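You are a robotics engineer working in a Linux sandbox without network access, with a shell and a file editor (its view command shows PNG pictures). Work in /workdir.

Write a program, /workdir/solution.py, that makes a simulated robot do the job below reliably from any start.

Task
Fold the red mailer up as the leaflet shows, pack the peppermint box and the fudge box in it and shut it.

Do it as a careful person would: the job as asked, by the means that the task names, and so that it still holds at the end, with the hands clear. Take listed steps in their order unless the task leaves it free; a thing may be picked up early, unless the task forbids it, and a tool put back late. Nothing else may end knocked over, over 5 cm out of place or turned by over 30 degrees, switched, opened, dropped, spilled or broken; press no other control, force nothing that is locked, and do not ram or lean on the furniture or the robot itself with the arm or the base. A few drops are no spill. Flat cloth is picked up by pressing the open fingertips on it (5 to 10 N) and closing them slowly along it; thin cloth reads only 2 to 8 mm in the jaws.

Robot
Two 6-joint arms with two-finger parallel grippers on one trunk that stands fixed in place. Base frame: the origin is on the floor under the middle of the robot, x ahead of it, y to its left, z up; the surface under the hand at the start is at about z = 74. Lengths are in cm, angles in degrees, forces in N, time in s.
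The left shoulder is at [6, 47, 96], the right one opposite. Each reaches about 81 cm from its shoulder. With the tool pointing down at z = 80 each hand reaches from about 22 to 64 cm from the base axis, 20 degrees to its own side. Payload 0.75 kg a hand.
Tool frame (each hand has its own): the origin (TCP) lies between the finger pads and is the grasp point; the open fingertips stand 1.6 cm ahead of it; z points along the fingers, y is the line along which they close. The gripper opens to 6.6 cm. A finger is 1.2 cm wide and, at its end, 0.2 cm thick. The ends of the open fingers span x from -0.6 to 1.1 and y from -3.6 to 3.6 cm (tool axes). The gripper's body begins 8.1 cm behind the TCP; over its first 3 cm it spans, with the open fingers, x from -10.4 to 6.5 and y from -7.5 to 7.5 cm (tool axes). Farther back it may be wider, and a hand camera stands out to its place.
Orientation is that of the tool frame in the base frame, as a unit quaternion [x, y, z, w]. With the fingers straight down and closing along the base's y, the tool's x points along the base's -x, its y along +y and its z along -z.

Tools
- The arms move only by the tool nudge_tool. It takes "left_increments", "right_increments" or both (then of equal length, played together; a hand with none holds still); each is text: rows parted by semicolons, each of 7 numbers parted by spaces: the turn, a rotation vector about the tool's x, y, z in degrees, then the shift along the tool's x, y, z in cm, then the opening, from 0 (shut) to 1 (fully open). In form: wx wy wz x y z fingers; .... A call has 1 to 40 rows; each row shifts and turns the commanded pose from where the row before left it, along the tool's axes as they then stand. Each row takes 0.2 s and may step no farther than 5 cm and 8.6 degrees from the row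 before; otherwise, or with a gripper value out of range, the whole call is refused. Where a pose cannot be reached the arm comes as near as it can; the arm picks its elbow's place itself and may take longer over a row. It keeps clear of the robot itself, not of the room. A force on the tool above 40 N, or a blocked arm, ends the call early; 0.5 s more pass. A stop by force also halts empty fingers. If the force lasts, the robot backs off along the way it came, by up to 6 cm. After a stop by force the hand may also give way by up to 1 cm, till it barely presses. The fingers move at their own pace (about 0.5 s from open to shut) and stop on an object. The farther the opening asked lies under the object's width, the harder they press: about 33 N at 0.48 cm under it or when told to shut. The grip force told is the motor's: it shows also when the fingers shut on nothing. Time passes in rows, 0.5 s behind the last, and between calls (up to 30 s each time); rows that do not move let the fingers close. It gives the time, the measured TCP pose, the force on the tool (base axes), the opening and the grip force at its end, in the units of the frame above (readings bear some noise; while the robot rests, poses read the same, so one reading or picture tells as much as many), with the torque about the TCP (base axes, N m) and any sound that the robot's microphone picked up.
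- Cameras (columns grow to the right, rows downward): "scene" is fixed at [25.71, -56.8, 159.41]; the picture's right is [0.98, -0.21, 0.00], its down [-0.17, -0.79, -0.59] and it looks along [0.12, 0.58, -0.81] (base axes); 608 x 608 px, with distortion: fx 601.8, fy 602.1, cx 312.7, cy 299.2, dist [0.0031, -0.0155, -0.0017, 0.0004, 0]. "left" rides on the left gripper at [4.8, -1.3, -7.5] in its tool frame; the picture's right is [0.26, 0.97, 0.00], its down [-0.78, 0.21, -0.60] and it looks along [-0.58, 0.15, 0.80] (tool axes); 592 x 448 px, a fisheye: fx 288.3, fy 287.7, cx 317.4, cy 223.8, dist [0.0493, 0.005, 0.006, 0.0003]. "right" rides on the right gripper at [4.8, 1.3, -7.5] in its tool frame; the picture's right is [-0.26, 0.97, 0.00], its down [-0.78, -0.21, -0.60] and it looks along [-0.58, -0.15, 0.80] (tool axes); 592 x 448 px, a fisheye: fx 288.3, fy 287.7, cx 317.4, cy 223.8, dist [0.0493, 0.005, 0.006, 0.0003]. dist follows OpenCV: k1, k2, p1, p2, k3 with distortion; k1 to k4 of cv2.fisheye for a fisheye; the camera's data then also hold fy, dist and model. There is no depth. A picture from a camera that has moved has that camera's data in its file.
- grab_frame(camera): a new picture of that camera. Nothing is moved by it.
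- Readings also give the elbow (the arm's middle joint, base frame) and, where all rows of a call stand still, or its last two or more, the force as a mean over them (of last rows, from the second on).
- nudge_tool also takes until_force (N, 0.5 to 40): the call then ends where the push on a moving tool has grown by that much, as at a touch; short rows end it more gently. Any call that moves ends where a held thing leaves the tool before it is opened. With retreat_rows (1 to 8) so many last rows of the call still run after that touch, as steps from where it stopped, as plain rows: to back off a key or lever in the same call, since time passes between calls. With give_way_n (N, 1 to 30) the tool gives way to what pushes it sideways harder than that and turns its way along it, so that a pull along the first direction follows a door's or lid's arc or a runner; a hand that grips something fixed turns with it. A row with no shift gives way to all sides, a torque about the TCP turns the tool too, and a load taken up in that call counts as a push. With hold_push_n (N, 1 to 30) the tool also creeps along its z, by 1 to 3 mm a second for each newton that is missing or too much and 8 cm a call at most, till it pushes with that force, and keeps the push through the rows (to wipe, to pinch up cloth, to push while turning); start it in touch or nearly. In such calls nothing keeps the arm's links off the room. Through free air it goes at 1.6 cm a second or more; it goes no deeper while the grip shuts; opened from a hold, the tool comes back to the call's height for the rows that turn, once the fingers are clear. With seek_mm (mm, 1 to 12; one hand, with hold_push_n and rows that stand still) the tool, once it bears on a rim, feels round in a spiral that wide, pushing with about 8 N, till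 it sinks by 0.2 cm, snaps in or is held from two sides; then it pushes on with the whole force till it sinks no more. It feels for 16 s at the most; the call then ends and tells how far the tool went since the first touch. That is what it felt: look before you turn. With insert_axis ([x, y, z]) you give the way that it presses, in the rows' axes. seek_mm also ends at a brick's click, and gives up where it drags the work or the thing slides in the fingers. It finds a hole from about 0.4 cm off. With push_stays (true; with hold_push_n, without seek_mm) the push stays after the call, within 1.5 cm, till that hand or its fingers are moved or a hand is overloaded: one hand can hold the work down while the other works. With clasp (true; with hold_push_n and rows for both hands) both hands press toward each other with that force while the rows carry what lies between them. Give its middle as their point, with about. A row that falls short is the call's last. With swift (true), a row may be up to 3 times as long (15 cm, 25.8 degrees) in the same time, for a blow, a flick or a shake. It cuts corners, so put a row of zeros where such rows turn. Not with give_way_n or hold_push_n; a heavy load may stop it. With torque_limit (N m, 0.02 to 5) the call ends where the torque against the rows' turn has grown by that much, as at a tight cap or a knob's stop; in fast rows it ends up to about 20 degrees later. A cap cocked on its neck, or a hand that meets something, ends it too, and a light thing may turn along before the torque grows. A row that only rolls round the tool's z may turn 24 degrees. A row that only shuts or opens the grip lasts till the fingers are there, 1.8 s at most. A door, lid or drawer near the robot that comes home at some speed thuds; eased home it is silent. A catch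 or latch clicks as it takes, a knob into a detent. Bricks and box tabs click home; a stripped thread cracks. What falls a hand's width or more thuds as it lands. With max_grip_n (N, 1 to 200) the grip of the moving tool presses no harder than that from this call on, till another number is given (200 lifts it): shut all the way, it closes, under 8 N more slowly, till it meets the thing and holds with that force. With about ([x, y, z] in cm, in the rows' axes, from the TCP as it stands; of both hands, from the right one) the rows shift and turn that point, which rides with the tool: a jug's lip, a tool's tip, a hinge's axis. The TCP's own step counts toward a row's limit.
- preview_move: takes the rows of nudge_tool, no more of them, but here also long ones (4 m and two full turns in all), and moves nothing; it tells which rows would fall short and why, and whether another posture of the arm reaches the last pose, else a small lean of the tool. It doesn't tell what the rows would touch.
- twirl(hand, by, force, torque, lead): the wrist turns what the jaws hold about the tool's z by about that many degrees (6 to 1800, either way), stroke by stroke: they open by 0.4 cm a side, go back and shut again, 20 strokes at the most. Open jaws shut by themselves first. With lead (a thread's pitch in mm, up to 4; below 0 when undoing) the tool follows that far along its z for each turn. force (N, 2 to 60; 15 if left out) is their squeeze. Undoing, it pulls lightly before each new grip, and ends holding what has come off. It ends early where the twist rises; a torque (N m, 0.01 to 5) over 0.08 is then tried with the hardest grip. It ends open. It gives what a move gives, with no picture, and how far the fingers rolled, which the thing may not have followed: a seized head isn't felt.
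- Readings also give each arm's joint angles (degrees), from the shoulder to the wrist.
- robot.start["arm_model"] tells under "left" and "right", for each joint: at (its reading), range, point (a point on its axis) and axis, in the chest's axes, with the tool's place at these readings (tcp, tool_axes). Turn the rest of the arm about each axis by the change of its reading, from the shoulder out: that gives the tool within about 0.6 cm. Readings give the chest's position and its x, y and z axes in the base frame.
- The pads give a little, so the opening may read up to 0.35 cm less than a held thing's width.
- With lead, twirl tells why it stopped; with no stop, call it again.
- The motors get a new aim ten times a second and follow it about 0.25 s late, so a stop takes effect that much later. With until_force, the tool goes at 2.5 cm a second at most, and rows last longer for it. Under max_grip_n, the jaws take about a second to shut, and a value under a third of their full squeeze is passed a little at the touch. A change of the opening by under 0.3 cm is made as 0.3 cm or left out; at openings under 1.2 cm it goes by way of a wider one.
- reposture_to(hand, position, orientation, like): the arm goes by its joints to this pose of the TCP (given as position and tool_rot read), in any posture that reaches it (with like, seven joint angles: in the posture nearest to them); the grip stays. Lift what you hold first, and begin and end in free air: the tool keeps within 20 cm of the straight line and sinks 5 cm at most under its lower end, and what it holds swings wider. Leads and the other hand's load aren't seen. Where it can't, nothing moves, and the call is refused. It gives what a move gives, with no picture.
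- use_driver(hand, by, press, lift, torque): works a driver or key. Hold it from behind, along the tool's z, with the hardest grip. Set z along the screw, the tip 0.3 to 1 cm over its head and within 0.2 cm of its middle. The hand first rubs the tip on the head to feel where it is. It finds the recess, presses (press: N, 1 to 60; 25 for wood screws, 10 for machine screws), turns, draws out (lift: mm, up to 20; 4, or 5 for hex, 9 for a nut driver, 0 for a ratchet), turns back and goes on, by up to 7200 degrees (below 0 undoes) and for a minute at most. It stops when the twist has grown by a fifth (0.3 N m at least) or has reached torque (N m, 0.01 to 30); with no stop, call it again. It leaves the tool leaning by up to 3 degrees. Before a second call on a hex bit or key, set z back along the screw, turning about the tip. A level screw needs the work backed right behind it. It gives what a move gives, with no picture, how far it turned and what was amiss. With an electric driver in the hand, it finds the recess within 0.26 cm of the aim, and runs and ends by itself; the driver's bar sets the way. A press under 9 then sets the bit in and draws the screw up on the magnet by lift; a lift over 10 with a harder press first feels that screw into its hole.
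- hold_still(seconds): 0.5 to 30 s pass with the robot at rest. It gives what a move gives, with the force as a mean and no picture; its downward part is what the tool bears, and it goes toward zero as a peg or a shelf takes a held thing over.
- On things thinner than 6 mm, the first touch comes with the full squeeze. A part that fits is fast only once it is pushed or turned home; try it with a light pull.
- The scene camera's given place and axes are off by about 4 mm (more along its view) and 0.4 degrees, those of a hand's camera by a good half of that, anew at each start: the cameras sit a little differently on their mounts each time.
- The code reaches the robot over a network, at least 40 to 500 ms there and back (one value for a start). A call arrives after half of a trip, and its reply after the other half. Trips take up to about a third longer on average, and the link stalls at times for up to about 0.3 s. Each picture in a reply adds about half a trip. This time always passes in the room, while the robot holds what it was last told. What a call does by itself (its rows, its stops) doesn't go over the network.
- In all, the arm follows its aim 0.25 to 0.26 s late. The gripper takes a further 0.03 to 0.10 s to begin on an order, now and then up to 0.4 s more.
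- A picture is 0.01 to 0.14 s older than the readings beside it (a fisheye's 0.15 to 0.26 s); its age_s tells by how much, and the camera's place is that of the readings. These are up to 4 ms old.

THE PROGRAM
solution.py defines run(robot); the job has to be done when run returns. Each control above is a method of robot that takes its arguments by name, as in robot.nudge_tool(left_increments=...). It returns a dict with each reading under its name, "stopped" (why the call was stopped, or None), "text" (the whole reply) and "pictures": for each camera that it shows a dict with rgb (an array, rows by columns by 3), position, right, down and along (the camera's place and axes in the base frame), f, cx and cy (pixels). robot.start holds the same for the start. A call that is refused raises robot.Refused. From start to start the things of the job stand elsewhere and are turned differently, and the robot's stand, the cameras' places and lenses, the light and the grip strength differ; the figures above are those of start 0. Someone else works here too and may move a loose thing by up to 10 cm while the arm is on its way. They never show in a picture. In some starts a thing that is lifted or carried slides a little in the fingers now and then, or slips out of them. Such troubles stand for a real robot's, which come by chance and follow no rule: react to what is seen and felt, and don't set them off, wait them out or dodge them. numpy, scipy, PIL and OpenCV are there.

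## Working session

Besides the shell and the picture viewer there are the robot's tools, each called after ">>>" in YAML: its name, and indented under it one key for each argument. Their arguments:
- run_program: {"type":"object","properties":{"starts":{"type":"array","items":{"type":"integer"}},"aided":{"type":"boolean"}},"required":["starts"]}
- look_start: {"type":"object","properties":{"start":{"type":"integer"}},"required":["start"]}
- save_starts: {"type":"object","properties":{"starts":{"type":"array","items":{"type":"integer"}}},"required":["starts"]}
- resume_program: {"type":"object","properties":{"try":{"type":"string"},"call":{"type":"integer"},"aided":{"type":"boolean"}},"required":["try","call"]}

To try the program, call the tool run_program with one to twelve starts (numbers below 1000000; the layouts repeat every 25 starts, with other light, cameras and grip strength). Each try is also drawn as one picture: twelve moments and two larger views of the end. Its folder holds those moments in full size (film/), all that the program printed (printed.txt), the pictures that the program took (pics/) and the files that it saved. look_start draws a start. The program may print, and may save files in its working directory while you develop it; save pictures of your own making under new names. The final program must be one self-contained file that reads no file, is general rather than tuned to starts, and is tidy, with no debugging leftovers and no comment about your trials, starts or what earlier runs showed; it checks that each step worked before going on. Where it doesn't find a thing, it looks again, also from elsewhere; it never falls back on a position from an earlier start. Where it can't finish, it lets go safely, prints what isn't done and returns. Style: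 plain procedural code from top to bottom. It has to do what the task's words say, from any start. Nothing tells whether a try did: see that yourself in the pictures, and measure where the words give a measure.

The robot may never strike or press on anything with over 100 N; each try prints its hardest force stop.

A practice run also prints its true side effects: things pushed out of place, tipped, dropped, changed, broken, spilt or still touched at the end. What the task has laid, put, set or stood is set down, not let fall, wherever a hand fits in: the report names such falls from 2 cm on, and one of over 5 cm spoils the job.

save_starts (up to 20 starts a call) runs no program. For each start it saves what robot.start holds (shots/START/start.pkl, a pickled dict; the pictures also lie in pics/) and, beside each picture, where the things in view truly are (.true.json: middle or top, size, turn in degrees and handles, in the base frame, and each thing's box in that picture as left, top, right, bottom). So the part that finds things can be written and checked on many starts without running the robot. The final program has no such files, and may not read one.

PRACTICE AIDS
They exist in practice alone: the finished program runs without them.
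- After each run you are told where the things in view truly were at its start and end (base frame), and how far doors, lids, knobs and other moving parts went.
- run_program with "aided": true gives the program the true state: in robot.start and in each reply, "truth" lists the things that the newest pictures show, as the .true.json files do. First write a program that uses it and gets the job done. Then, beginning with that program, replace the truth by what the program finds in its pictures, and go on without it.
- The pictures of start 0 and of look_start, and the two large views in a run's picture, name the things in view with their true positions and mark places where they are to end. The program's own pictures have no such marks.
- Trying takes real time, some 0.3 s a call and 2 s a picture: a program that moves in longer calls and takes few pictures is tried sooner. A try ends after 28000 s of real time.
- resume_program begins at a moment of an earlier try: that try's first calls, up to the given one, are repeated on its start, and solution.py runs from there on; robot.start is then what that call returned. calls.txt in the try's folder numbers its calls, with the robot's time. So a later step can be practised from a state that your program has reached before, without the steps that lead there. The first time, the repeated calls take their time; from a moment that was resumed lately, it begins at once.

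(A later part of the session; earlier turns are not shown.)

```bash
cd /workdir && cat mk.sh && wc -l src/*.py exp.py && cat src/a_kin.py src/b_move.py
```

```text
#!/bin/bash
cd /workdir; cat src/[a-z]_*.py src/dev.py $1 > solution.py; python3 -c "import solution"
   79 src/a_kin.py
  168 src/b_move.py
  304 src/c_see.py
   24 src/d_survey.py
   89 src/dev.py
   62 src/e_hold.py
  215 src/e_sweets.py
  335 src/f_fold.py
  105 src/g_shut.py
   65 exp.py
 1446 total
import cv2
import numpy as np
from scipy.ndimage import map_coordinates
from scipy.spatial.transform import Rotation as Rot

A = np.array
RAD = np.pi / 180
HANDS = ('left', 'right')
SIDE = {'left': 1, 'right': -1}
S = {}


class Trouble(Exception):
    """A step that could not be done."""


# ---------------------------------------------------------------- arm geometry
UPPER, FORE, WRIST, BEND = 30.594, 30.0, 19.95, np.arctan2(6, 30)
TIP, JAW = 1.6, 3.3


def unit(v):
    return A(v, float) / np.linalg.norm(v)


def rx(a):
    return A([[1, 0, 0], [0, np.cos(a), -np.sin(a)], [0, np.sin(a), np.cos(a)]])


def ry(a):
    return A([[np.cos(a), 0, np.sin(a)], [0, 1, 0], [-np.sin(a), 0, np.cos(a)]])


def rz(a):
    return A([[np.cos(a), -np.sin(a), 0], [np.sin(a), np.cos(a), 0], [0, 0, 1]])


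def turn_of(R):
    return Rot.from_matrix(R).as_rotvec()


def turned(w):
    return Rot.from_rotvec(w).as_matrix()


def chain(hand, q):
    """TCP, tool axes, and a point and the axis of each joint."""
    s, shoulder = SIDE[hand], S['shoulder'][hand]
    R1 = rz(-s * q[0])
    elbow = shoulder + UPPER * (R1 @ ry(q[1] + BEND))[:, 2]
    R3 = R1 @ ry(q[1] + q[2])
    wrist = elbow + FORE * R3[:, 2]
    R4 = R3 @ rz(-s * q[3])
    R = R4 @ ry(q[4]) @ rz(-s * q[5])
    points = A([shoulder, shoulder, elbow, wrist, wrist, wrist])
    axes = A([[0, 0, -s], R1[:, 1], R1[:, 1], -s * R3[:, 2], R4[:, 1], -s * R[:, 2]])
    return wrist + WRIST * R[:, 2], R, points, axes


def jacobian(hand, q, point):
    points, axes = chain(hand, q)[2:]
    return np.vstack([np.cross(axes, point - points).T, axes.T])


def joints_for(hand, p, R):
    """Joint angles for a TCP pose, elbow up and wrist bent forward."""
    s = SIDE[hand]
    w = p - WRIST * R[:, 2] - S['shoulder'][hand]
    d = np.linalg.norm(w)
    if d > UPPER + FORE - 0.2:
        raise Trouble('a place is out of reach of the %s hand' % hand)
    swing, slope = np.arctan2(w[1], w[0]), np.arctan2(np.hypot(w[0], w[1]), w[2])
    upper = slope - np.arccos((UPPER ** 2 + d * d - FORE ** 2) / (2 * UPPER * d))
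    fore = slope + np.arccos((FORE ** 2 + d * d - UPPER ** 2) / (2 * FORE * d))
    W = (rz(swing) @ ry(fore)).T @ R
    return A([-s * swing, upper - BEND, fore - upper + BEND, -s * np.arctan2(W[1, 2], W[0, 2]),
              np.arccos(np.clip(W[2, 2], -1, 1)), -s * np.arctan2(W[2, 1], -W[2, 0])])


# ---------------------------------------------------------------- moving
# A stance is (point between the fingertips, tool axes, opening, push) in the mailer's frame:
# origin under the middle of its floor, u toward the lid, v to the left, z up.
STIFFNESS = A([280, 430, 700, 90, 180, 50]) / RAD
LOWEST, HIGHEST = A([-170, -100, 5, -170, 7, -170]) * RAD, A([170, 68, 172, 170, 122, 170]) * RAD
LAG_UP = A([0.2, 0.7, 0.5, 0.2, 0.25, 0.2]) * RAD
LAG_DOWN = A([-0.2, -1.15, -0.55, -0.3, -0.28, -0.15]) * RAD


def read_pose(hand):
    r = S['reading']
    return A(r[hand + '_position'], float), Rot.from_quat(r[hand + '_tool_rot']).as_matrix()


def read_joints(hand):
    return joints_for(hand, *read_pose(hand))


def set_up(robot):
    start = robot.start
    S.update(robot=robot, reading=dict(start), origin=A([0., 0, 74]), axes=np.eye(3), shoulder={}, arm={},
             scene_shift=np.zeros(6), fold=dict.fromkeys(PANELS, 0))
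    for hand in HANDS:
        S['shoulder'][hand] = A(start['arm_model'][hand]['point'][1]) + np.round(start['chest position'], 1)
        S['arm'][hand] = dict(offset=np.zeros(6), mount=np.zeros(6), up=LAG_UP.copy(), down=LAG_DOWN.copy(),
                              opening=1.0)
    take_readings_as_aim()


def take_readings_as_aim():
    for hand in HANDS:
        S['arm'][hand].update(sent=read_pose(hand), aim=read_joints(hand), driven=read_joints(hand), way=np.zeros(6),
                              push=np.zeros(3))


def stance_of(hand, q):
    p, R = chain(hand, q + S['arm'][hand]['offset'])[:2]
    arm = S['arm'][hand]
    return S['axes'].T @ (p + TIP * R[:, 2] - S['origin']), S['axes'].T @ R, arm['opening'], arm['push']


def where(hand):
    return stance_of(hand, read_joints(hand))


def aimed(hand):
    return stance_of(hand, S['arm'][hand]['aim'])


def motor_angles(hand, p, R):
    R = S['axes'] @ R
    q = joints_for(hand, S['origin'] + S['axes'] @ p - TIP * R[:, 2], R) - S['arm'][hand]['offset']
    if np.any(q < LOWEST) or np.any(q > HIGHEST):
        raise Trouble('the %s arm cannot take a posture: %s' % (hand, np.round(q / RAD)))
    return q


def row_to(hand, q, opening, push):
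    """The row that takes the joints to q, led by their friction and by the wanted push."""
    arm = S['arm'][hand]
    p, R = chain(hand, q)[:2]
    bend = jacobian(hand, q, p + TIP * R[:, 2])[:3].T @ (S['axes'] @ push) / STIFFNESS
    arm['way'] = np.clip(arm['way'] + (q + bend - arm['driven']) / (0.06 * RAD), -1, 1)
    lead = arm['down'] + (arm['up'] - arm['down']) * (arm['way'] + 1) / 2
    p, R = chain(hand, q + lead + bend)[:2]
    p0, R0 = arm['sent']
    w, d = turn_of(R0.T @ R), R0.T @ (p - p0)
    w, d = w / max(1, np.linalg.norm(w) / (8.4 * RAD)), d / max(1, np.linalg.norm(d) / 4.9)
    arm.update(sent=(p0 + R0 @ d, R0 @ turned(w)), aim=q, driven=q + bend, opening=opening, push=push)
    return ' '.join('%.4f' % x for x in (*w / RAD, *d, opening))


def heed(reply):
    """Keeps a reply's readings and counts the clicks heard."""
    S['reading'].update(reply)
    S['clicks'] = S.get('clicks', 0) + (reply.get('heard') or '').count('click')
    note_heard(reply)
    return reply


def send(rows, **options):
    """Plays rows; False if the robot stopped short."""
    count = len(next(iter(rows.values())))
    for first in range(0, count, 40):
        reply = heed(S['robot'].nudge_tool(**{hand + '_increments': ';'.join(rows[hand][first:first + 40])
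                                              for hand in rows}, **options))
        note_call(reply, rows)
        if reply['stopped'] or 'out of reach' in reply['text']:
            note('stop', reply['stopped'], [l for l in reply['text'].split('\n') if 'command' in l or 'reach' in l])
            take_readings_as_aim()
            return False
    return True


def between(hand, a, b, t):
    """Joint angles part of the way from a to b: the wrist turns evenly while the fingertips go straight."""
    point = (1 - t) * stance_of(hand, a)[0] + t * stance_of(hand, b)[0]
    q = a + t * (b - a)
    for _ in range(3):
        tip = stance_of(hand, q)[0]
        q[:3] += np.linalg.solve(jacobian(hand, q, S['origin'] + S['axes'] @ tip)[:3, :3], S['axes'] @ (point - tip))
    return q


def move(step=2.5, squeeze=None, **paths):
    """Takes each named hand through its stances; paths of equal length run in step."""
    paths = {hand: [aimed(hand)] + (path if isinstance(path, list) else [path]) for hand, path in paths.items()}
    angles = {hand: [S['arm'][hand]['aim']] + [motor_angles(hand, *st[:2]) for st in path[1:]]
              for hand, path in paths.items()}
    rows = {hand: [] for hand in paths}
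    for leg in range(1, max(len(path) for path in paths.values())):
        ends = {hand: (min(leg, len(path)) - 1, min(leg, len(path) - 1)) for hand, path in paths.items()}
        n = int(np.ceil(max(max(np.linalg.norm(paths[hand][j][0] - paths[hand][i][0]) / step, 0.5,
                                np.linalg.norm(angles[hand][j] - angles[hand][i]) / (5.5 * RAD))
                            for hand, (i, j) in ends.items()) - 1e-6))
        for hand, (i, j) in ends.items():
            a, b = paths[hand][i], paths[hand][j]
            for t in np.arange(1, n + 1) / n:
                q = between(hand, angles[hand][i], angles[hand][j], t)
                rows[hand].append(row_to(hand, q, a[2] + t * (b[2] - a[2]), a[3] + t * (b[3] - a[3])))
    return send(rows, **({} if squeeze is None else {'max_grip_n': squeeze}))


def settle(*hands, within=0.08, tries=3):
    """In free air: relearns each joint's lag and closes what is left of the way."""
    for attempt in range(tries + 1):
        rows = {}
        for hand in hands:
            arm, q = S['arm'][hand], read_joints(hand)
            miss = arm['aim'] - q
            lag = joints_for(hand, *arm['sent']) - q
            clipped = (lag < LAG_DOWN - 1.2 * RAD) | (lag > LAG_UP + 1.2 * RAD)
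            if clipped.any():
                note('desync', hand, lag / RAD)
                lag = np.where(clipped, np.clip(lag, arm['down'], arm['up']), lag)
                arm['sent'] = chain(hand, q + lag)[:2]
            arm['up'] = np.where(arm['way'] > 0.99, arm['up'] + np.clip(lag - arm['up'], -0.01, 0.01) * 0.8, arm['up'])
            arm['down'] = np.where(arm['way'] < -0.99, arm['down'] + np.clip(lag - arm['down'], -0.01, 0.01) * 0.8,
                                   arm['down'])
            if np.linalg.norm(where(hand)[0] - aimed(hand)[0]) > within and attempt < tries:
                arm['way'] = np.where(np.abs(miss) > 0.04 * RAD, np.sign(miss), arm['way'] * 0.9)
                rows[hand] = [row_to(hand, arm['aim'], arm['opening'], arm['push'])]
        if not rows:
            return
        send(rows)


def tool(z, y):
    """Tool axes with the fingers along z, closing as nearly along y as can be."""
    z = unit(z)
    y = unit(A(y) - z * (A(y) @ z))
    return np.stack([np.cross(y, z), y, z], 1)


def stance(point, R, opening=0.0, finger=0, push=(0, 0, 0)):
    """The stance that has the tip of one finger (+1, -1 along the tool's y; 0: between them) at point."""
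    return A(point, float) - finger * JAW * opening * R[:, 1], R, opening, A(push, float)


def pressing(hand, push):
    """The stance that stays where the hand is and pushes."""
    return (*where(hand)[:3], A(push, float))


def wait(seconds):
    heed(S['robot'].hold_still(seconds=seconds))
```

```bash
cd /workdir && cat src/c_see.py src/d_survey.py
```

```text
# ---------------------------------------------------------------- the mailer's shape
CARD = 0.3
FLOOR, WALL, EAR, SIDE_WALL, WING = 5.65, 6.31, 9.49, 9.82, 8.7


def both_halves(points):
    return points + [(u, -v) for u, v in points[::-1]]


def panel_table():
    """For each panel of the flat blank: its parent, a point of its crease, its outward direction, its outline."""
    table = {'floor': (None, (FLOOR, 0), (-1, 0), both_halves([(-FLOOR, SIDE_WALL), (FLOOR, SIDE_WALL)])),
             'front': ('floor', (-FLOOR, 0), (-1, 0), both_halves([(-11.97, 9.7), (-FLOOR, 9.7)])),
             'back': ('floor', (FLOOR, 0), (1, 0), both_halves([(FLOOR, 9.7), (11.96, 9.7)])),
             'lid': ('back', (11.96, 0), (1, 0), both_halves([(11.96, 8.9), (23, 8.9)])),
             'flap': ('lid', (23, 0), (1, 0),
                      both_halves([(23, 8.36), (26.75, 8.35), (27.56, 7.99), (28.48, 7.18), (28.8, 6.37)]))}
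    ear = [(5.95, EAR), (5.95, 14.4), (6.3, 14.87), (10.17, 14.87), (11.57, 12.45), (11.76, 9.81), (11.76, EAR)]
    wing = [(12.1, WING), (12.34, 9.82), (12.95, 11), (13.94, 12.2), (16.82, 14.25), (20.44, 14.23), (22.41, WING)]
    for hand, s in SIDE.items():
        for name, parent, crease, outline in (
                ('front ear', 'front', EAR, [(-u, v) for u, v in ear]), ('back ear', 'back', EAR, ear),
                ('wing', 'lid', WING, wing),
                ('outer', 'floor', SIDE_WALL, [(-5.84, SIDE_WALL), (-5.81, 16.13), (5.81, 16.13), (5.84, SIDE_WALL)]),
                ('top', hand + ' outer', 16.13, [(-5.42, 16.13), (-5.4, 16.8), (5.4, 16.8), (5.42, 16.13)]),
                ('inner', hand + ' top', 16.8, [(-5.38, 16.8), (-5.12, 23.07), (5.12, 23.07), (5.38, 16.8)])):
            table[hand + ' ' + name] = parent, (0, s * crease), (0, s), [(u, s * v) for u, v in outline]
    return table


def rim_of(outline):
    """Points round a panel's two faces, and the rim's direction at each."""
    points, ways = [], []
    for a, b in zip(A(outline), np.roll(outline, -1, 0)):
        n = int(np.linalg.norm(b - a) / 0.5) + 1
        points += [a + (b - a) * i / n for i in range(n)]
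        ways += [unit(b - a) * (0 < i < n and n > 2) for i in range(n)]
    return (A([[*p, z] for z in (0, CARD) for p in points]), A([[*w, 0] for z in (0, CARD) for w in ways]))


PANELS = panel_table()
RIMS = {name: rim_of(PANELS[name][3]) for name in PANELS}


def panel_frames(fold):
    """Turn and shift of each panel from its place in the flat blank, for crease angles in degrees."""
    frames = {None: (np.eye(3), np.zeros(3))}
    for name, (parent, crease, outward, _) in PANELS.items():
        R0, t0 = frames[parent]
        R, pivot = turned(A([outward[1], -outward[0], 0]) * fold.get(name, 0) * RAD), A([*crease, CARD / 2])
        frames[name] = R0 @ R, t0 + R0 @ (pivot - R @ pivot)
    return frames


def on_panel(name, point, **changed):
    """Where a point of the flat blank is, with the creases as known or as changed."""
    R, t = panel_frames({**S['fold'], **changed})[name]
    return R @ A(point, float) + t


def rim_points(fold):
    frames = panel_frames(fold)
    return (np.vstack([points @ frames[name][0].T + frames[name][1] for name, (points, _) in RIMS.items()]),
            np.vstack([ways @ frames[name][0].T for name, (_, ways) in RIMS.items()]))


def place_mailer(x, y, angle):
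    S['origin'], S['axes'] = A([x, y, S['origin'][2]]), rz(angle)


def mailer_place():
    return A([*S['origin'][:2], np.arctan2(S['axes'][1, 0], S['axes'][0, 0])])


# ---------------------------------------------------------------- seeing
def pixels(cam, q):
    """Picture places of points given in the camera's axes."""
    d = cam['dist']
    if cam['model'] == 'fisheye':
        r = np.hypot(q[..., 0], q[..., 1]) + 1e-9
        a = np.arctan2(r, q[..., 2])
        b = np.minimum(a, 1.5) ** 2
        k = a * (1 + b * (d[0] + b * (d[1] + b * (d[2] + b * d[3])))) / r
        x, y = q[..., 0] * k, q[..., 1] * k
    else:
        x, y = q[..., 0] / q[..., 2], q[..., 1] / q[..., 2]
        r2 = np.minimum(x * x + y * y, 2)
        k = 1 + d[0] * r2 + d[1] * r2 ** 2 + d[4] * r2 ** 3
        x, y = x * k + 2 * d[2] * x * y + d[3] * (r2 + 2 * x * x), y * k + d[2] * (r2 + 2 * y * y) + 2 * d[3] * x * y
    return np.stack([cam['f'] * x + cam['cx'], cam['fy'] * y + cam['cy']], -1)


def camera_pose(view):
    """Where the camera truly was, in the base frame, by the calibration so far."""
    p = A(view['position'], float)
    R = Rot.from_matrix(np.stack([view['right'], view['down'], view['along']], 1)).as_matrix()
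    if view['name'] == 'scene':
        shift = S['scene_shift']
        return p + shift[:3], turned(shift[3:]) @ R
    arm = S['arm'][view['name']]
    p0, R0 = chain(view['name'], view['q'])[:2]
    p1, R1 = chain(view['name'], view['q'] + arm['offset'])[:2]
    p, R = p1 + R1 @ R0.T @ (p - p0), R1 @ R0.T @ R
    return p + R @ arm['mount'][:3], R @ turned(arm['mount'][3:])


def camera_at_mailer(view):
    p, R = camera_pose(view)
    return S['axes'].T @ (p - S['origin']), S['axes'].T @ R


def prepared(picture, name):
    """The picture with maps of what is red and of what is too light to be the robot."""
    view = dict(picture, name=name, q=None if name == 'scene' else read_joints(name))
    rgb = view['rgb'].astype(np.float32)
    view['red'] = cv2.GaussianBlur((rgb[..., 0] - np.maximum(rgb[..., 1], 0.9 * rgb[..., 2])) / (rgb[..., 0] + 25),
                                   (0, 0), 0.7)
    grey, card = rgb.mean(2), view['red'] > 0.35
    view['light'] = (grey > 0.75 * (np.median(grey[card]) if card.any() else 70)).astype(np.float32)
    view['votes'] = np.where(view['red'] > 0.33, 1, -view['light'] * (view['red'] < 0.25))
    return view


def look(*names):
    wait(0.5)
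    views = []
    for name in names:
        reply = heed(S['robot'].grab_frame(camera=name))
        views.append(prepared(reply['pictures'][name], name))
    return views


def sample(image, uv):
    return map_coordinates(image, [uv[..., 1], uv[..., 0]], order=1, mode='constant', cval=np.nan)


def find_blank(views):
    """Slides the flat blank's shape over a plan of what is red; returns how well it fits."""
    cell = 0.5
    X, Y = np.meshgrid(np.arange(-10, 90, cell), np.arange(-60, 60, cell), indexing='ij')
    table = np.stack([X, Y, np.full(X.shape, S['origin'][2] + CARD)], -1)
    votes = np.zeros(X.shape, np.float32)
    for view in views:
        p, R = camera_pose(view)
        q = (table - p) @ R
        votes += (q[..., 2] > 1) * np.nan_to_num(sample(view['votes'], pixels(view, q)))
    votes = np.clip(votes, -1, 1)
    best = (-np.inf,)
    for angle in np.arange(-180, 180, 3) * RAD:
        shape = np.zeros((133, 133), np.float32)
        for panel in PANELS.values():
            cv2.fillPoly(shape, [np.round((panel[3] @ rz(angle)[:2, :2].T)[:, ::-1] / cell + 66).astype(np.int32)], 1)
        shape = 2 * shape - cv2.dilate(shape, np.ones((9, 9)))
        score = cv2.matchTemplate(votes, shape, cv2.TM_CCORR) / np.abs(shape).sum()
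        i, j = np.unravel_index(score.argmax(), score.shape)
        best = max(best, (score[i, j], X[i + 66, 0], Y[0, j + 66], angle))
    place_mailer(*best[1:])
    return best[0]


def drawn(view, uv):
    """The mailer's shape in the picture, from the picture places of its rim points."""
    mask, first = np.zeros(view['red'].shape, np.uint8), 0
    for points, _ in RIMS.values():
        under, over = np.round(uv[first:first + len(points)] * 16).astype(np.int32).reshape(2, -1, 2)
        first += len(points)
        for shape in ([under], [over], [under, over]):
            cv2.fillPoly(mask, shape, 1, shift=4)
    return mask.astype(np.float32)


def red_edges(view, p, R, reach):
    """Rim points that stand against the background, where red ends near each, and the edge's normal."""
    points, ways = rim_points(S['fold'])
    uv = pixels(view, (points - p) @ R)
    mask = drawn(view, uv)
    along = pixels(view, (points + 0.05 * ways - p) @ R) - uv
    n = along[:, ::-1] * [1, -1] / (np.linalg.norm(along, axis=1)[:, None] + 1e-9)
    n *= np.sign(sample(mask, uv - 2 * n) - sample(mask, uv + 2 * n))[:, None]
    n = np.nan_to_num(n)
    chosen = np.flatnonzero((sample(mask, uv + 1.5 * n) < 0.3) & (sample(mask, uv + 5 * n) < 0.1)
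                            & (sample(mask, uv - 4 * n) > 0.9))
    uv, n = uv[chosen], n[chosen]
    s = np.arange(-reach - 3, reach + 3.01, 0.5)
    lines = uv[:, None] + s[None, :, None] * n[:, None]
    red, light = sample(view['red'], lines), np.nan_to_num(sample(view['light'], lines))
    drop = np.nan_to_num(red[:, :-8] - red[:, 8:]) * (light[:, 8:] > 0.5) * (np.nan_to_num(red[:, :-8]) > 0.3)
    i, j = np.arange(len(uv)), np.argmax(drop * (1 - 0.3 * np.abs(s[4:-4]) / (reach + 3)), 1)
    near = red[i[:, None], np.clip(j[:, None] + np.arange(-1, 10), 0, len(s) - 1)]
    share = np.clip((near - near[:, -1:]) / (near[:, :1] - near[:, -1:] + 1e-9), 0, 1)
    offset = s[j + 4] - 2.75 + 0.5 * share.sum(1)
    found = (drop[i, j] > 0.2) & np.isfinite(offset)
    return chosen[found], (uv + np.nan_to_num(offset)[:, None] * n)[found], n[found]


def edge_misses(view, p, R, points):
    chosen, uv, n = view['edges']
    return ((pixels(view, (points[chosen] - p) @ R) - uv) * n).sum(1)


def robust_fit(misses, x, spread, scale, rounds=4):
    """Gauss-Newton on misses(x), blind to misses far over scale, with x held near 0 by its spread."""
    prior = np.diag(1 / A(spread) ** 2)
    for _ in range(rounds):
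        r = misses(x)
        J = np.stack([(misses(x + 1e-5 * e) - r) / 1e-5 for e in np.eye(len(x))], 1)
        w = 1 / (1 + (r / scale) ** 2) / scale ** 2
        x = x - np.linalg.solve(J.T @ (J * w[:, None]) + prior, J.T @ (w * r) + prior @ x)
    return x


def match_blank(view):
    """Fits the camera's pose to the flat blank and keeps the edges that agree; False if too few do."""
    p, R = camera_at_mailer(view)
    points, x = rim_points(S['fold'])[0], np.zeros(6)

    def misses(x):
        return edge_misses(view, p + x[:3], turned(x[3:]) @ R, points)
    for reach in (36, 30, 20, 12, 8, 5, 3, 3):
        view['edges'] = red_edges(view, p + x[:3], turned(x[3:]) @ R, reach)
        if len(view['edges'][0]) < 30:
            return False
        x = robust_fit(misses, x, [1.5, 1.5, 1, 0.06, 0.06, 0.06], reach / 4)
    close = np.abs(misses(x)) < 0.8
    view['edges'] = [column[close] for column in view['edges']]
    return close.sum() >= 70 and close.mean() > 0.7


def calibrate(groups):
    """Fits joint offsets, camera mounts and the blank's place in each group of views."""
    places, points = A([place for place, views in groups]), rim_points(S['fold'])[0]

    def misses(x):
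        for i, hand in enumerate(HANDS):
            S['arm'][hand].update(offset=x[12 * i:12 * i + 6], mount=x[12 * i + 6:12 * i + 12])
        S['scene_shift'] = x[24:30]
        result = []
        for place, (_, views) in zip(places + x[30:].reshape(-1, 3), groups):
            place_mailer(*place)
            result += [edge_misses(view, *camera_at_mailer(view), points) for view in views]
        return np.concatenate(result)
    arm = [0.7 * RAD] * 3 + [2 * RAD] * 3 + [0.2] * 3 + [0.2 * RAD] * 3
    spread = arm + arm + [0.6] * 3 + [0.4 * RAD] * 3 + [5, 5, 0.2] * len(groups)
    x = np.zeros(len(spread))
    for scale in (20, 5, 1.5):
        x = robust_fit(misses, x, A(spread) / 4, scale, rounds=2)
    return np.median(np.abs(misses(x)))


def overlap(views, fold):
    """How much red, less background, the mailer's shape covers with these crease angles."""
    points, score = rim_points(fold)[0], 0
    for view in views:
        p, R = camera_at_mailer(view)
        score += (drawn(view, pixels(view, (points - p) @ R)) * view['votes']).sum()
    return score


def scan(views, name, angles):
    """Sets a crease to the angle that suits the pictures best."""
    S['fold'][name] = max(angles, key=lambda angle: overlap(views, {**S['fold'], name: angle}))


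def fit_roughly(views, creases=()):
    """Shifts and turns the mailer, and bends the named creases, step by step while its shape covers more red."""
    place, fold = mailer_place(), dict(S['fold'])

    def score(x):
        place_mailer(*(place + x[:3] * [1, 1, 3 * RAD]))
        S['fold'].update({name: fold[name] + 5 * change for name, change in zip(creases, x[3:])})
        return overlap(views, S['fold']) - 12 * x @ x
    x = np.zeros(3 + len(creases))
    best = score(x)
    for size in (2, 1, 0.5, 0.25):
        for _ in range(8):
            before = best
            for change in np.vstack([np.eye(len(x)), -np.eye(len(x))]) * size:
                tried = score(x + change)
                if tried > best:
                    best, x = tried, x + change
            if best == before:
                break
    score(x)


def fit_mailer(views, creases=(), reaches=(24, 16, 10, 6, 4, 3)):
    """Fits the mailer's place and the named creases to the pictures; returns the share of edges that agree."""
    place, fold = mailer_place(), dict(S['fold'])
    cameras = [camera_pose(view) for view in views]

    def misses(x):
        place_mailer(*(place + x[:3]))
        S['fold'].update({name: fold[name] + change / RAD for name, change in zip(creases, x[3:])})
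        points = rim_points(S['fold'])[0] @ S['axes'].T + S['origin']
        return np.concatenate([edge_misses(view, *camera, points) for view, camera in zip(views, cameras)])
    x = np.zeros(3 + len(creases))
    for reach in reaches:
        for view in views:
            view['edges'] = red_edges(view, *camera_at_mailer(view), reach)
        x = robust_fit(misses, x, [0.4, 0.4, 0.03] + [0.06] * len(creases), max(reach / 4, 1.2), rounds=3)
        close = np.abs(misses(x)) < 2
    return close.sum() / (len(close) + 10)


# ---------------------------------------------------------------- finding the mailer
def leaning(hand, lean, swing=0, roll=0):
    """Tool axes leaning in from the hand's own side, swung forward about z and rolled about the fingers."""
    s = SIDE[hand]
    return rz(s * swing * RAD) @ rx(-s * lean * RAD) @ np.diag([-1., 1, -1]) @ rz(-s * roll * RAD)


def survey():
    views = [prepared(picture, name) for name, picture in S['robot'].start['pictures'].items()]
    note('find', find_blank(views), mailer_place())
    views = []
    for u, v, z, lean, swing, roll in ((0, 13, 22, 15, 0, 0), (6, 12, 12, 25, 25, 40), (-2, 14, 9, 20, -10, 90),
                                       (2, 18, 8, 45, -25, 30), (9, 16, 10, 20, 0, -25), (0, 10, 11, 15, 60, 0),
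                                       (1, 14, 14, 40, -30, 80)):
        centre = S['axes'] @ [u, 0, 0]
        move(**{hand: stance(S['axes'].T @ (centre + [0, SIDE[hand] * v, z]), S['axes'].T @ leaning(hand, lean, swing, roll), 1)
                for hand in HANDS}, step=3.5)
        settle(*HANDS, tries=0)
        views += [view for view in look(*HANDS) if match_blank(view)]
    views += [view for view in look('scene') if match_blank(view)]
    keep('survey', views)
    note('calibrated', [len(v['edges'][0]) for v in views], calibrate([(mailer_place(), views)]), mailer_place() / [1, 1, RAD], [S['arm'][h]['offset'] / RAD for h in HANDS])
```

```bash
cd /workdir && cat src/e_hold.py src/e_sweets.py
```

```text
# ---------------------------------------------------------------- holding and dragging the mailer
UP = A([0., 0, 1])


def shifted(st, by, push=(0, 0, 0), opening=None):
    return st[0] + by, st[1], st[2] if opening is None else opening, A(push, float)


def press_down(force, **stances):
    """Sets shut fingertips down on their points from above and keeps them pressed there."""
    move(**{hand: shifted(st, 1.2 * UP) for hand, st in stances.items()})
    move(step=0.3, **{hand: shifted(st, 0.45 * UP) for hand, st in stances.items()})
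    move(step=0.1, **{hand: shifted(st, -0.1 * UP) for hand, st in stances.items()})
    return move(step=0.05, **{hand: pressing(hand, -force * UP) for hand in stances})


def lift_off(*hands, by=3):
    move(step=0.5, **{hand: [shifted(where(hand), 0 * UP), shifted(where(hand), UP)] for hand in hands})
    move(**{hand: shifted(aimed(hand), (by - 1) * UP) for hand in hands})


def drag(goal):
    """Slides the flat mailer to a place (x, y, angle) under two fingertips."""
    place = mailer_place()
    v = 12.3 if S['fold']['left back ear'] + S['fold']['right back ear'] < 10 else 12.5
    u = 8.5 if S['fold']['left back ear'] + S['fold']['right back ear'] < 10 else 2
    press_down(7, **{hand: stance([u, SIDE[hand] * v, CARD + 0.05], S['axes'].T @ leaning(hand, 25))
                     for hand in HANDS})
    paths = {}
    for hand in HANDS:
        p, R, opening, push = aimed(hand)
        paths[hand] = []
        for x, y, angle in np.linspace(place, goal, 6)[1:]:
            there = A([x, y, S['origin'][2]]) + rz(angle) @ p
            paths[hand].append((S['axes'].T @ (there - S['origin']), R, opening, push))
    move(step=0.8, **paths)
    lift_off(*HANDS)
    place_mailer(*goal)


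def locate(u):
    """Looks at the flat mailer from both sides and fits its place; searches anew if it is not where it was."""
    for attempt in range(3):
        move(step=3.5, **{hand: stance([u, SIDE[hand] * 13, 14], S['axes'].T @ leaning(hand, 20), 1) for hand in HANDS})
        settle(*HANDS, tries=0)
        views, before = look(*HANDS), mailer_place()
        fit_roughly(views)
        agree = fit_mailer(views)
        belief('located %.2f' % agree); state('   ', []); keep('locate', views)
        if agree > 0.8 and np.linalg.norm((mailer_place() - before)[:2]) < 4:
            return views
        if agree <= 0.8:
            find_blank(views + look('scene'))
    raise Trouble('the mailer is not to be seen')


def bring_to(goal):
    for attempt in range(4):
        if np.all(np.abs(mailer_place() - goal) < [0.8, 1.2, 2.5 * RAD] * A(1 + attempt / 3)):
            return
        drag(goal)
        locate(6)


# ---------------------------------------------------------------- the boxes of sweets
# Size of each box, and of its green part from the top down: a label, or the whole box.
SWEETS = {'peppermint box': ((13.5, 4.8, 1.7), (8.6, 2.6, 0)), 'fudge box': ((10.5, 5.2, 1.8), (10.5, 5.2, 1.8))}
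DOWN = np.diag([-1., 1, -1])


def rays(cam, uv):
    """Directions, in the camera's axes, of picture places."""
    xy = (uv - [cam['cx'], cam['cy']]) / [cam['f'], cam['fy']]
    r = np.linalg.norm(xy, axis=1) + 1e-9
    a, d = np.arctan(r), cam['dist']
    if cam['model'] == 'fisheye':
        for _ in range(8):
            a = r / (1 + a ** 2 * (d[0] + a ** 2 * (d[1] + a ** 2 * (d[2] + a ** 2 * d[3]))))
    return np.column_stack([xy * (np.sin(a) / r)[:, None], np.cos(a)])


def green_shapes(view):
    rgb = cv2.GaussianBlur(view['rgb'].astype(np.float32), (0, 0), 0.8)
    green = (rgb[..., 1] - np.maximum(rgb[..., 0], rgb[..., 2])) / (rgb[..., 1] + 20) > 0.13
    green = cv2.morphologyEx(green.astype(np.uint8), cv2.MORPH_CLOSE, np.ones((9, 9)))
    shapes = cv2.findContours(green, cv2.RETR_EXTERNAL, cv2.CHAIN_APPROX_SIMPLE)[0]
    return [cv2.convexHull(shape)[:, 0].astype(float) for shape in shapes if cv2.contourArea(shape) > 30]


def sight(name, views, floor=0):
    """The best sighting of a box lying at a height over the table: how far off its size is, and x, y, angle."""
    (_, _, height), (length, width, depth) = SWEETS[name]
    top, best = S['origin'][2] + floor + height, (np.inf, None)
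    for view in views:
        p, R = camera_pose(view)
        for shape in green_shapes(view):
            ways = rays(view, shape) @ R.T
            if ways[:, 2].max() > -0.15:
                continue
            plans = [(p + ways * (z - p[2]) / ways[:, 2:])[:, :2].astype(np.float32) for z in (top, top - depth - 0.01)]
            area, plan = cv2.intersectConvexConvex(*plans)
            if area < 3:
                continue
            (x, y), sides, angle = cv2.minAreaRect(plan)
            angle = (angle + 90 * (sides[1] > sides[0])) * RAD
            ends = A([(u, v, 0) for u in (-6, -5.5, -5, 5, 5.5, 6) for v in np.linspace(-1.5, 1.5, 7)])
            red = sample(view['red'], pixels(view, (ends @ rz(angle).T + [x, y, top] - p) @ R))
            striped = 0.15 < np.mean(np.nan_to_num(red) > 0.25) < 0.8
            miss = abs(max(sides) / length - 1) + abs(min(sides) / width - 1) + 0.5 * (depth == 0 and not striped)
            if miss < best[0] and 15 < x < 75 and abs(y) < 62:
                best = miss, A([x, y, angle])
    return best


def from_base(point, R, opening):
    """The stance for a point given by the base's x and y and the height over the table."""
    return stance(S['axes'].T @ (A(point) - [*S['origin'][:2], 0]), S['axes'].T @ R, opening)


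def ease(hand, st):
    """How well a stance suits the arm: below 0 it is out of reach or too near the robot's platform."""
    try:
        q = motor_angles(hand, *st[:2])
    except Trouble:
        return -9
    corners = A([(x, y, -9.7) for x in (-3, 3) for y in (-7.5, 7.5)] + [(-10.4, 0, -10), (6.5, 0, -9)])
    corners = (corners @ st[1].T + st[0]) @ S['axes'].T + S['origin']
    room = np.maximum(corners[:, 0] - 17, corners[:, 2] - 83).min() - 2.3
    return min(room / 4, (HIGHEST - q).min() / 0.15 - 0.2, (q - LOWEST).min() / 0.15 - 0.5, 1)


def stand_by(*hands):
    """Raises the hands and takes them to their own sides."""
    paths = {}
    for hand in hands:
        here = aimed(hand)
        paths[hand] = [shifted(here, max(16 - here[0][2], 0) * UP, opening=1),
                       from_base((28, SIDE[hand] * 35, 20), DOWN, 1)]
    move(step=3.5, squeeze=200, **paths)


def search_for(name):
    """Looks over both sides of the table, from several places, till a box is seen."""
    for x, y, roll in ((28, 35, 0), (36, 42, 45), (42, 28, -40), (44, 36, 100)):
        move(step=3.5, **{hand: from_base((x, SIDE[hand] * y, 20), leaning(hand, 0, 0, roll), 1) for hand in HANDS})
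        miss, place = sight(name, look('scene', *HANDS))
        if miss < 0.45:
            return place
    raise Trouble('the %s is not to be seen' % name)


def sweet_grip(hand, place):
    """The tool axes, in the base frame, that suit best to take a box across its width."""
    options = []
    for flip in (0, np.pi):
        for along in (0, 15, -15, 30, -30):
            for across in (0, 9, -9):
                R = rz(place[2] + flip) @ rx(across * RAD) @ ry(along * RAD) @ DOWN
                room = min(ease(hand, from_base((*place[:2], z), R, 1)) for z in (0.5, 9))
                options.append((min(room, 0.7) - abs(along) / 50 - abs(across) / 20 - 5 * (room < 0), along, R))
    score, along, R = max(options, key=lambda option: option[0])
    if score < -4:
        raise Trouble('a box of sweets is out of reach')
    return R, ry(along * RAD) @ DOWN


def pick_up(name):
    """Finds a box, takes it and lifts it; returns the hand and the tool's axes in the box's."""
    place = S['sweets'].get(name)
    for attempt in range(8):
        if place is None:
            place = search_for(name)
        hand = HANDS[int(place[1] < 0)]
        R, held = sweet_grip(hand, place)
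        move(step=3.5, **{hand: from_base(A([*place[:2], 10]) + 2.5 * R[:, 0] * [1, 1, 0], R, 1)})
        settle(hand, tries=0)
        views = look(hand)
        miss, seen = sight(name, views); keep('sweet', views); note('sight', name, '%.2f' % miss, seen)
        if miss > 0.25 or np.linalg.norm(seen[:2] - place[:2]) > 2.5 or abs(np.sin(seen[2] - place[2])) > 0.3:
            place = seen if miss < 0.25 or miss < 1 and attempt % 2 == 0 else None
            continue
        place = seen
        R, held = sweet_grip(hand, place)
        grip = from_base((*place[:2], 0.4 + JAW * abs(R[2, 1])), R, 1)
        move(**{hand: [shifted(grip, 8 * UP), shifted(grip, 3 * UP)]})
        settle(hand, tries=2)
        down = move(step=0.5, **{hand: grip}) and where(hand)[0][2] < grip[0][2] + 0.6
        if down:
            move(squeeze=200, **{hand: shifted(grip, 0, opening=0)})
            state('gripped', [hand])
            if holds(hand, name) and move(step=0.8, **{hand: shifted(grip, 4 * UP, opening=0)}) and holds(hand, name):
                return hand, held
        move(**{hand: shifted(where(hand), 0, opening=1)})
        move(**{hand: shifted(grip, 10 * UP)})
    raise Trouble('the %s could not be picked up' % name)


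def holds(hand, name):
    return -0.7 < S['reading'][hand + '_width'] - SWEETS[name][0][1] < 0.35


def holding(hand, held, point, tilt=0):
    """The stance that has the held box's middle at a point, its length along v, its far side tilted up."""
    options = []
    for turn in (-90, 90):
        box = ry(-tilt * RAD) @ rz(SIDE[hand] * turn * RAD)
        options.append(stance(point - 0.4 * box[:, 2], box @ held))
    return options[0] if ease(hand, options[0]) > 0 else options[1]


def in_the_way(name):
    length, width = SWEETS[name][0][:2]
    x, y, angle = S['sweets'][name]
    rim = A([(u, v, 0) for u in np.linspace(-0.5, 0.5, 7) * length for v in (-width / 2, width / 2)])
    rim = rim @ rz(angle).T + [x, y, 0]
    return x < 28 or np.any(np.abs(rim[:, 1]) < np.where(rim[:, 0] < 48, 32, 19))


def put_aside(name):
    """Moves a box out of the room that the folding needs."""
    for attempt in range(4):
        hand, held = pick_up(name)
        spot = (49, SIDE[hand] * 42)
        there = holding(hand, held, from_base((*spot, 0.9), DOWN, 0)[0])
        S['sweets'][name] = None
        done = move(step=2, **{hand: shifted(there, 3 * UP)}) and move(step=0.4, **{hand: there})
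        if done:
            S['sweets'][name] = A([*spot, mailer_place()[2] + np.pi / 2])
        move(**{hand: shifted(aimed(hand), 0, opening=1)})
        look('scene'); state('parked %s' % done, [hand])
        stand_by(hand)
        if done:
            return
    raise Trouble('the %s could not be moved aside' % name)


def clear_room():
    S['sweets'] = {}
    for name in SWEETS:
        S['sweets'][name] = search_for(name)
    note('sweets', S['sweets']); state('  ', [])
    for name in SWEETS:
        if in_the_way(name):
            put_aside(name)


def look_inside(hand):
    """Looks into the open mailer from above its front wall and refits its place."""
    move(step=3.5, **{hand: stance((-7, SIDE[hand] * 5, 16), ry(-5 * RAD) @ leaning(hand, 12), 1)})
    return check(hand, 'lid')


def pack(name, floor):
    """Lays a box in the mailer. The hand leans back to pass between the front wall and the upright lid."""
    tilt, middle = np.interp(floor, [0.3, 2], [24, 21]), A([np.interp(floor, [0.3, 2], [2.1, 1.3]), 0, floor + 2.3])
    for attempt in range(4):
        hand, held = pick_up(name)
        S['sweets'][name] = None
        there = holding(hand, held, middle, tilt)
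        over = shifted(there, [-1, 0, 9.6 - middle[2]])
        done = move(step=2, **{hand: [shifted(aimed(hand), 5 * UP), shifted(over, [-1, SIDE[hand] * 18, 0]), over]})
        if done:
            settle(hand, tries=1)
            keep('held', look(hand, 'scene')); state('over', [hand])
            done = move(step=0.6, **{hand: [shifted(there, [-0.4, 0, 4]), shifted(there, 2 * UP), there]})
            look('scene'); state('down', [hand])
        opening = (SWEETS[name][0][1] + 0.45) / (2 * JAW)
        move(**{hand: shifted(aimed(hand), 0, opening=opening)})
        look('scene'); state('opened', [hand])
        move(step=0.8, **{hand: [shifted(aimed(hand), 2.5 * UP), shifted(over, 0, opening=opening)]})
        views = look_inside(hand)
        miss, seen = sight(name, views, floor)
        note('packed', '%.2f' % miss, None if seen is None else S['axes'].T @ (A([*seen[:2], 0]) - S['origin']))
        stand_by(hand)
        if miss < 1 and np.all(np.abs(S['axes'].T @ (A([*seen[:2], 0]) - S['origin']))[:2] < [5, 8]):
            return
    raise Trouble('the %s could not be packed' % name)
```

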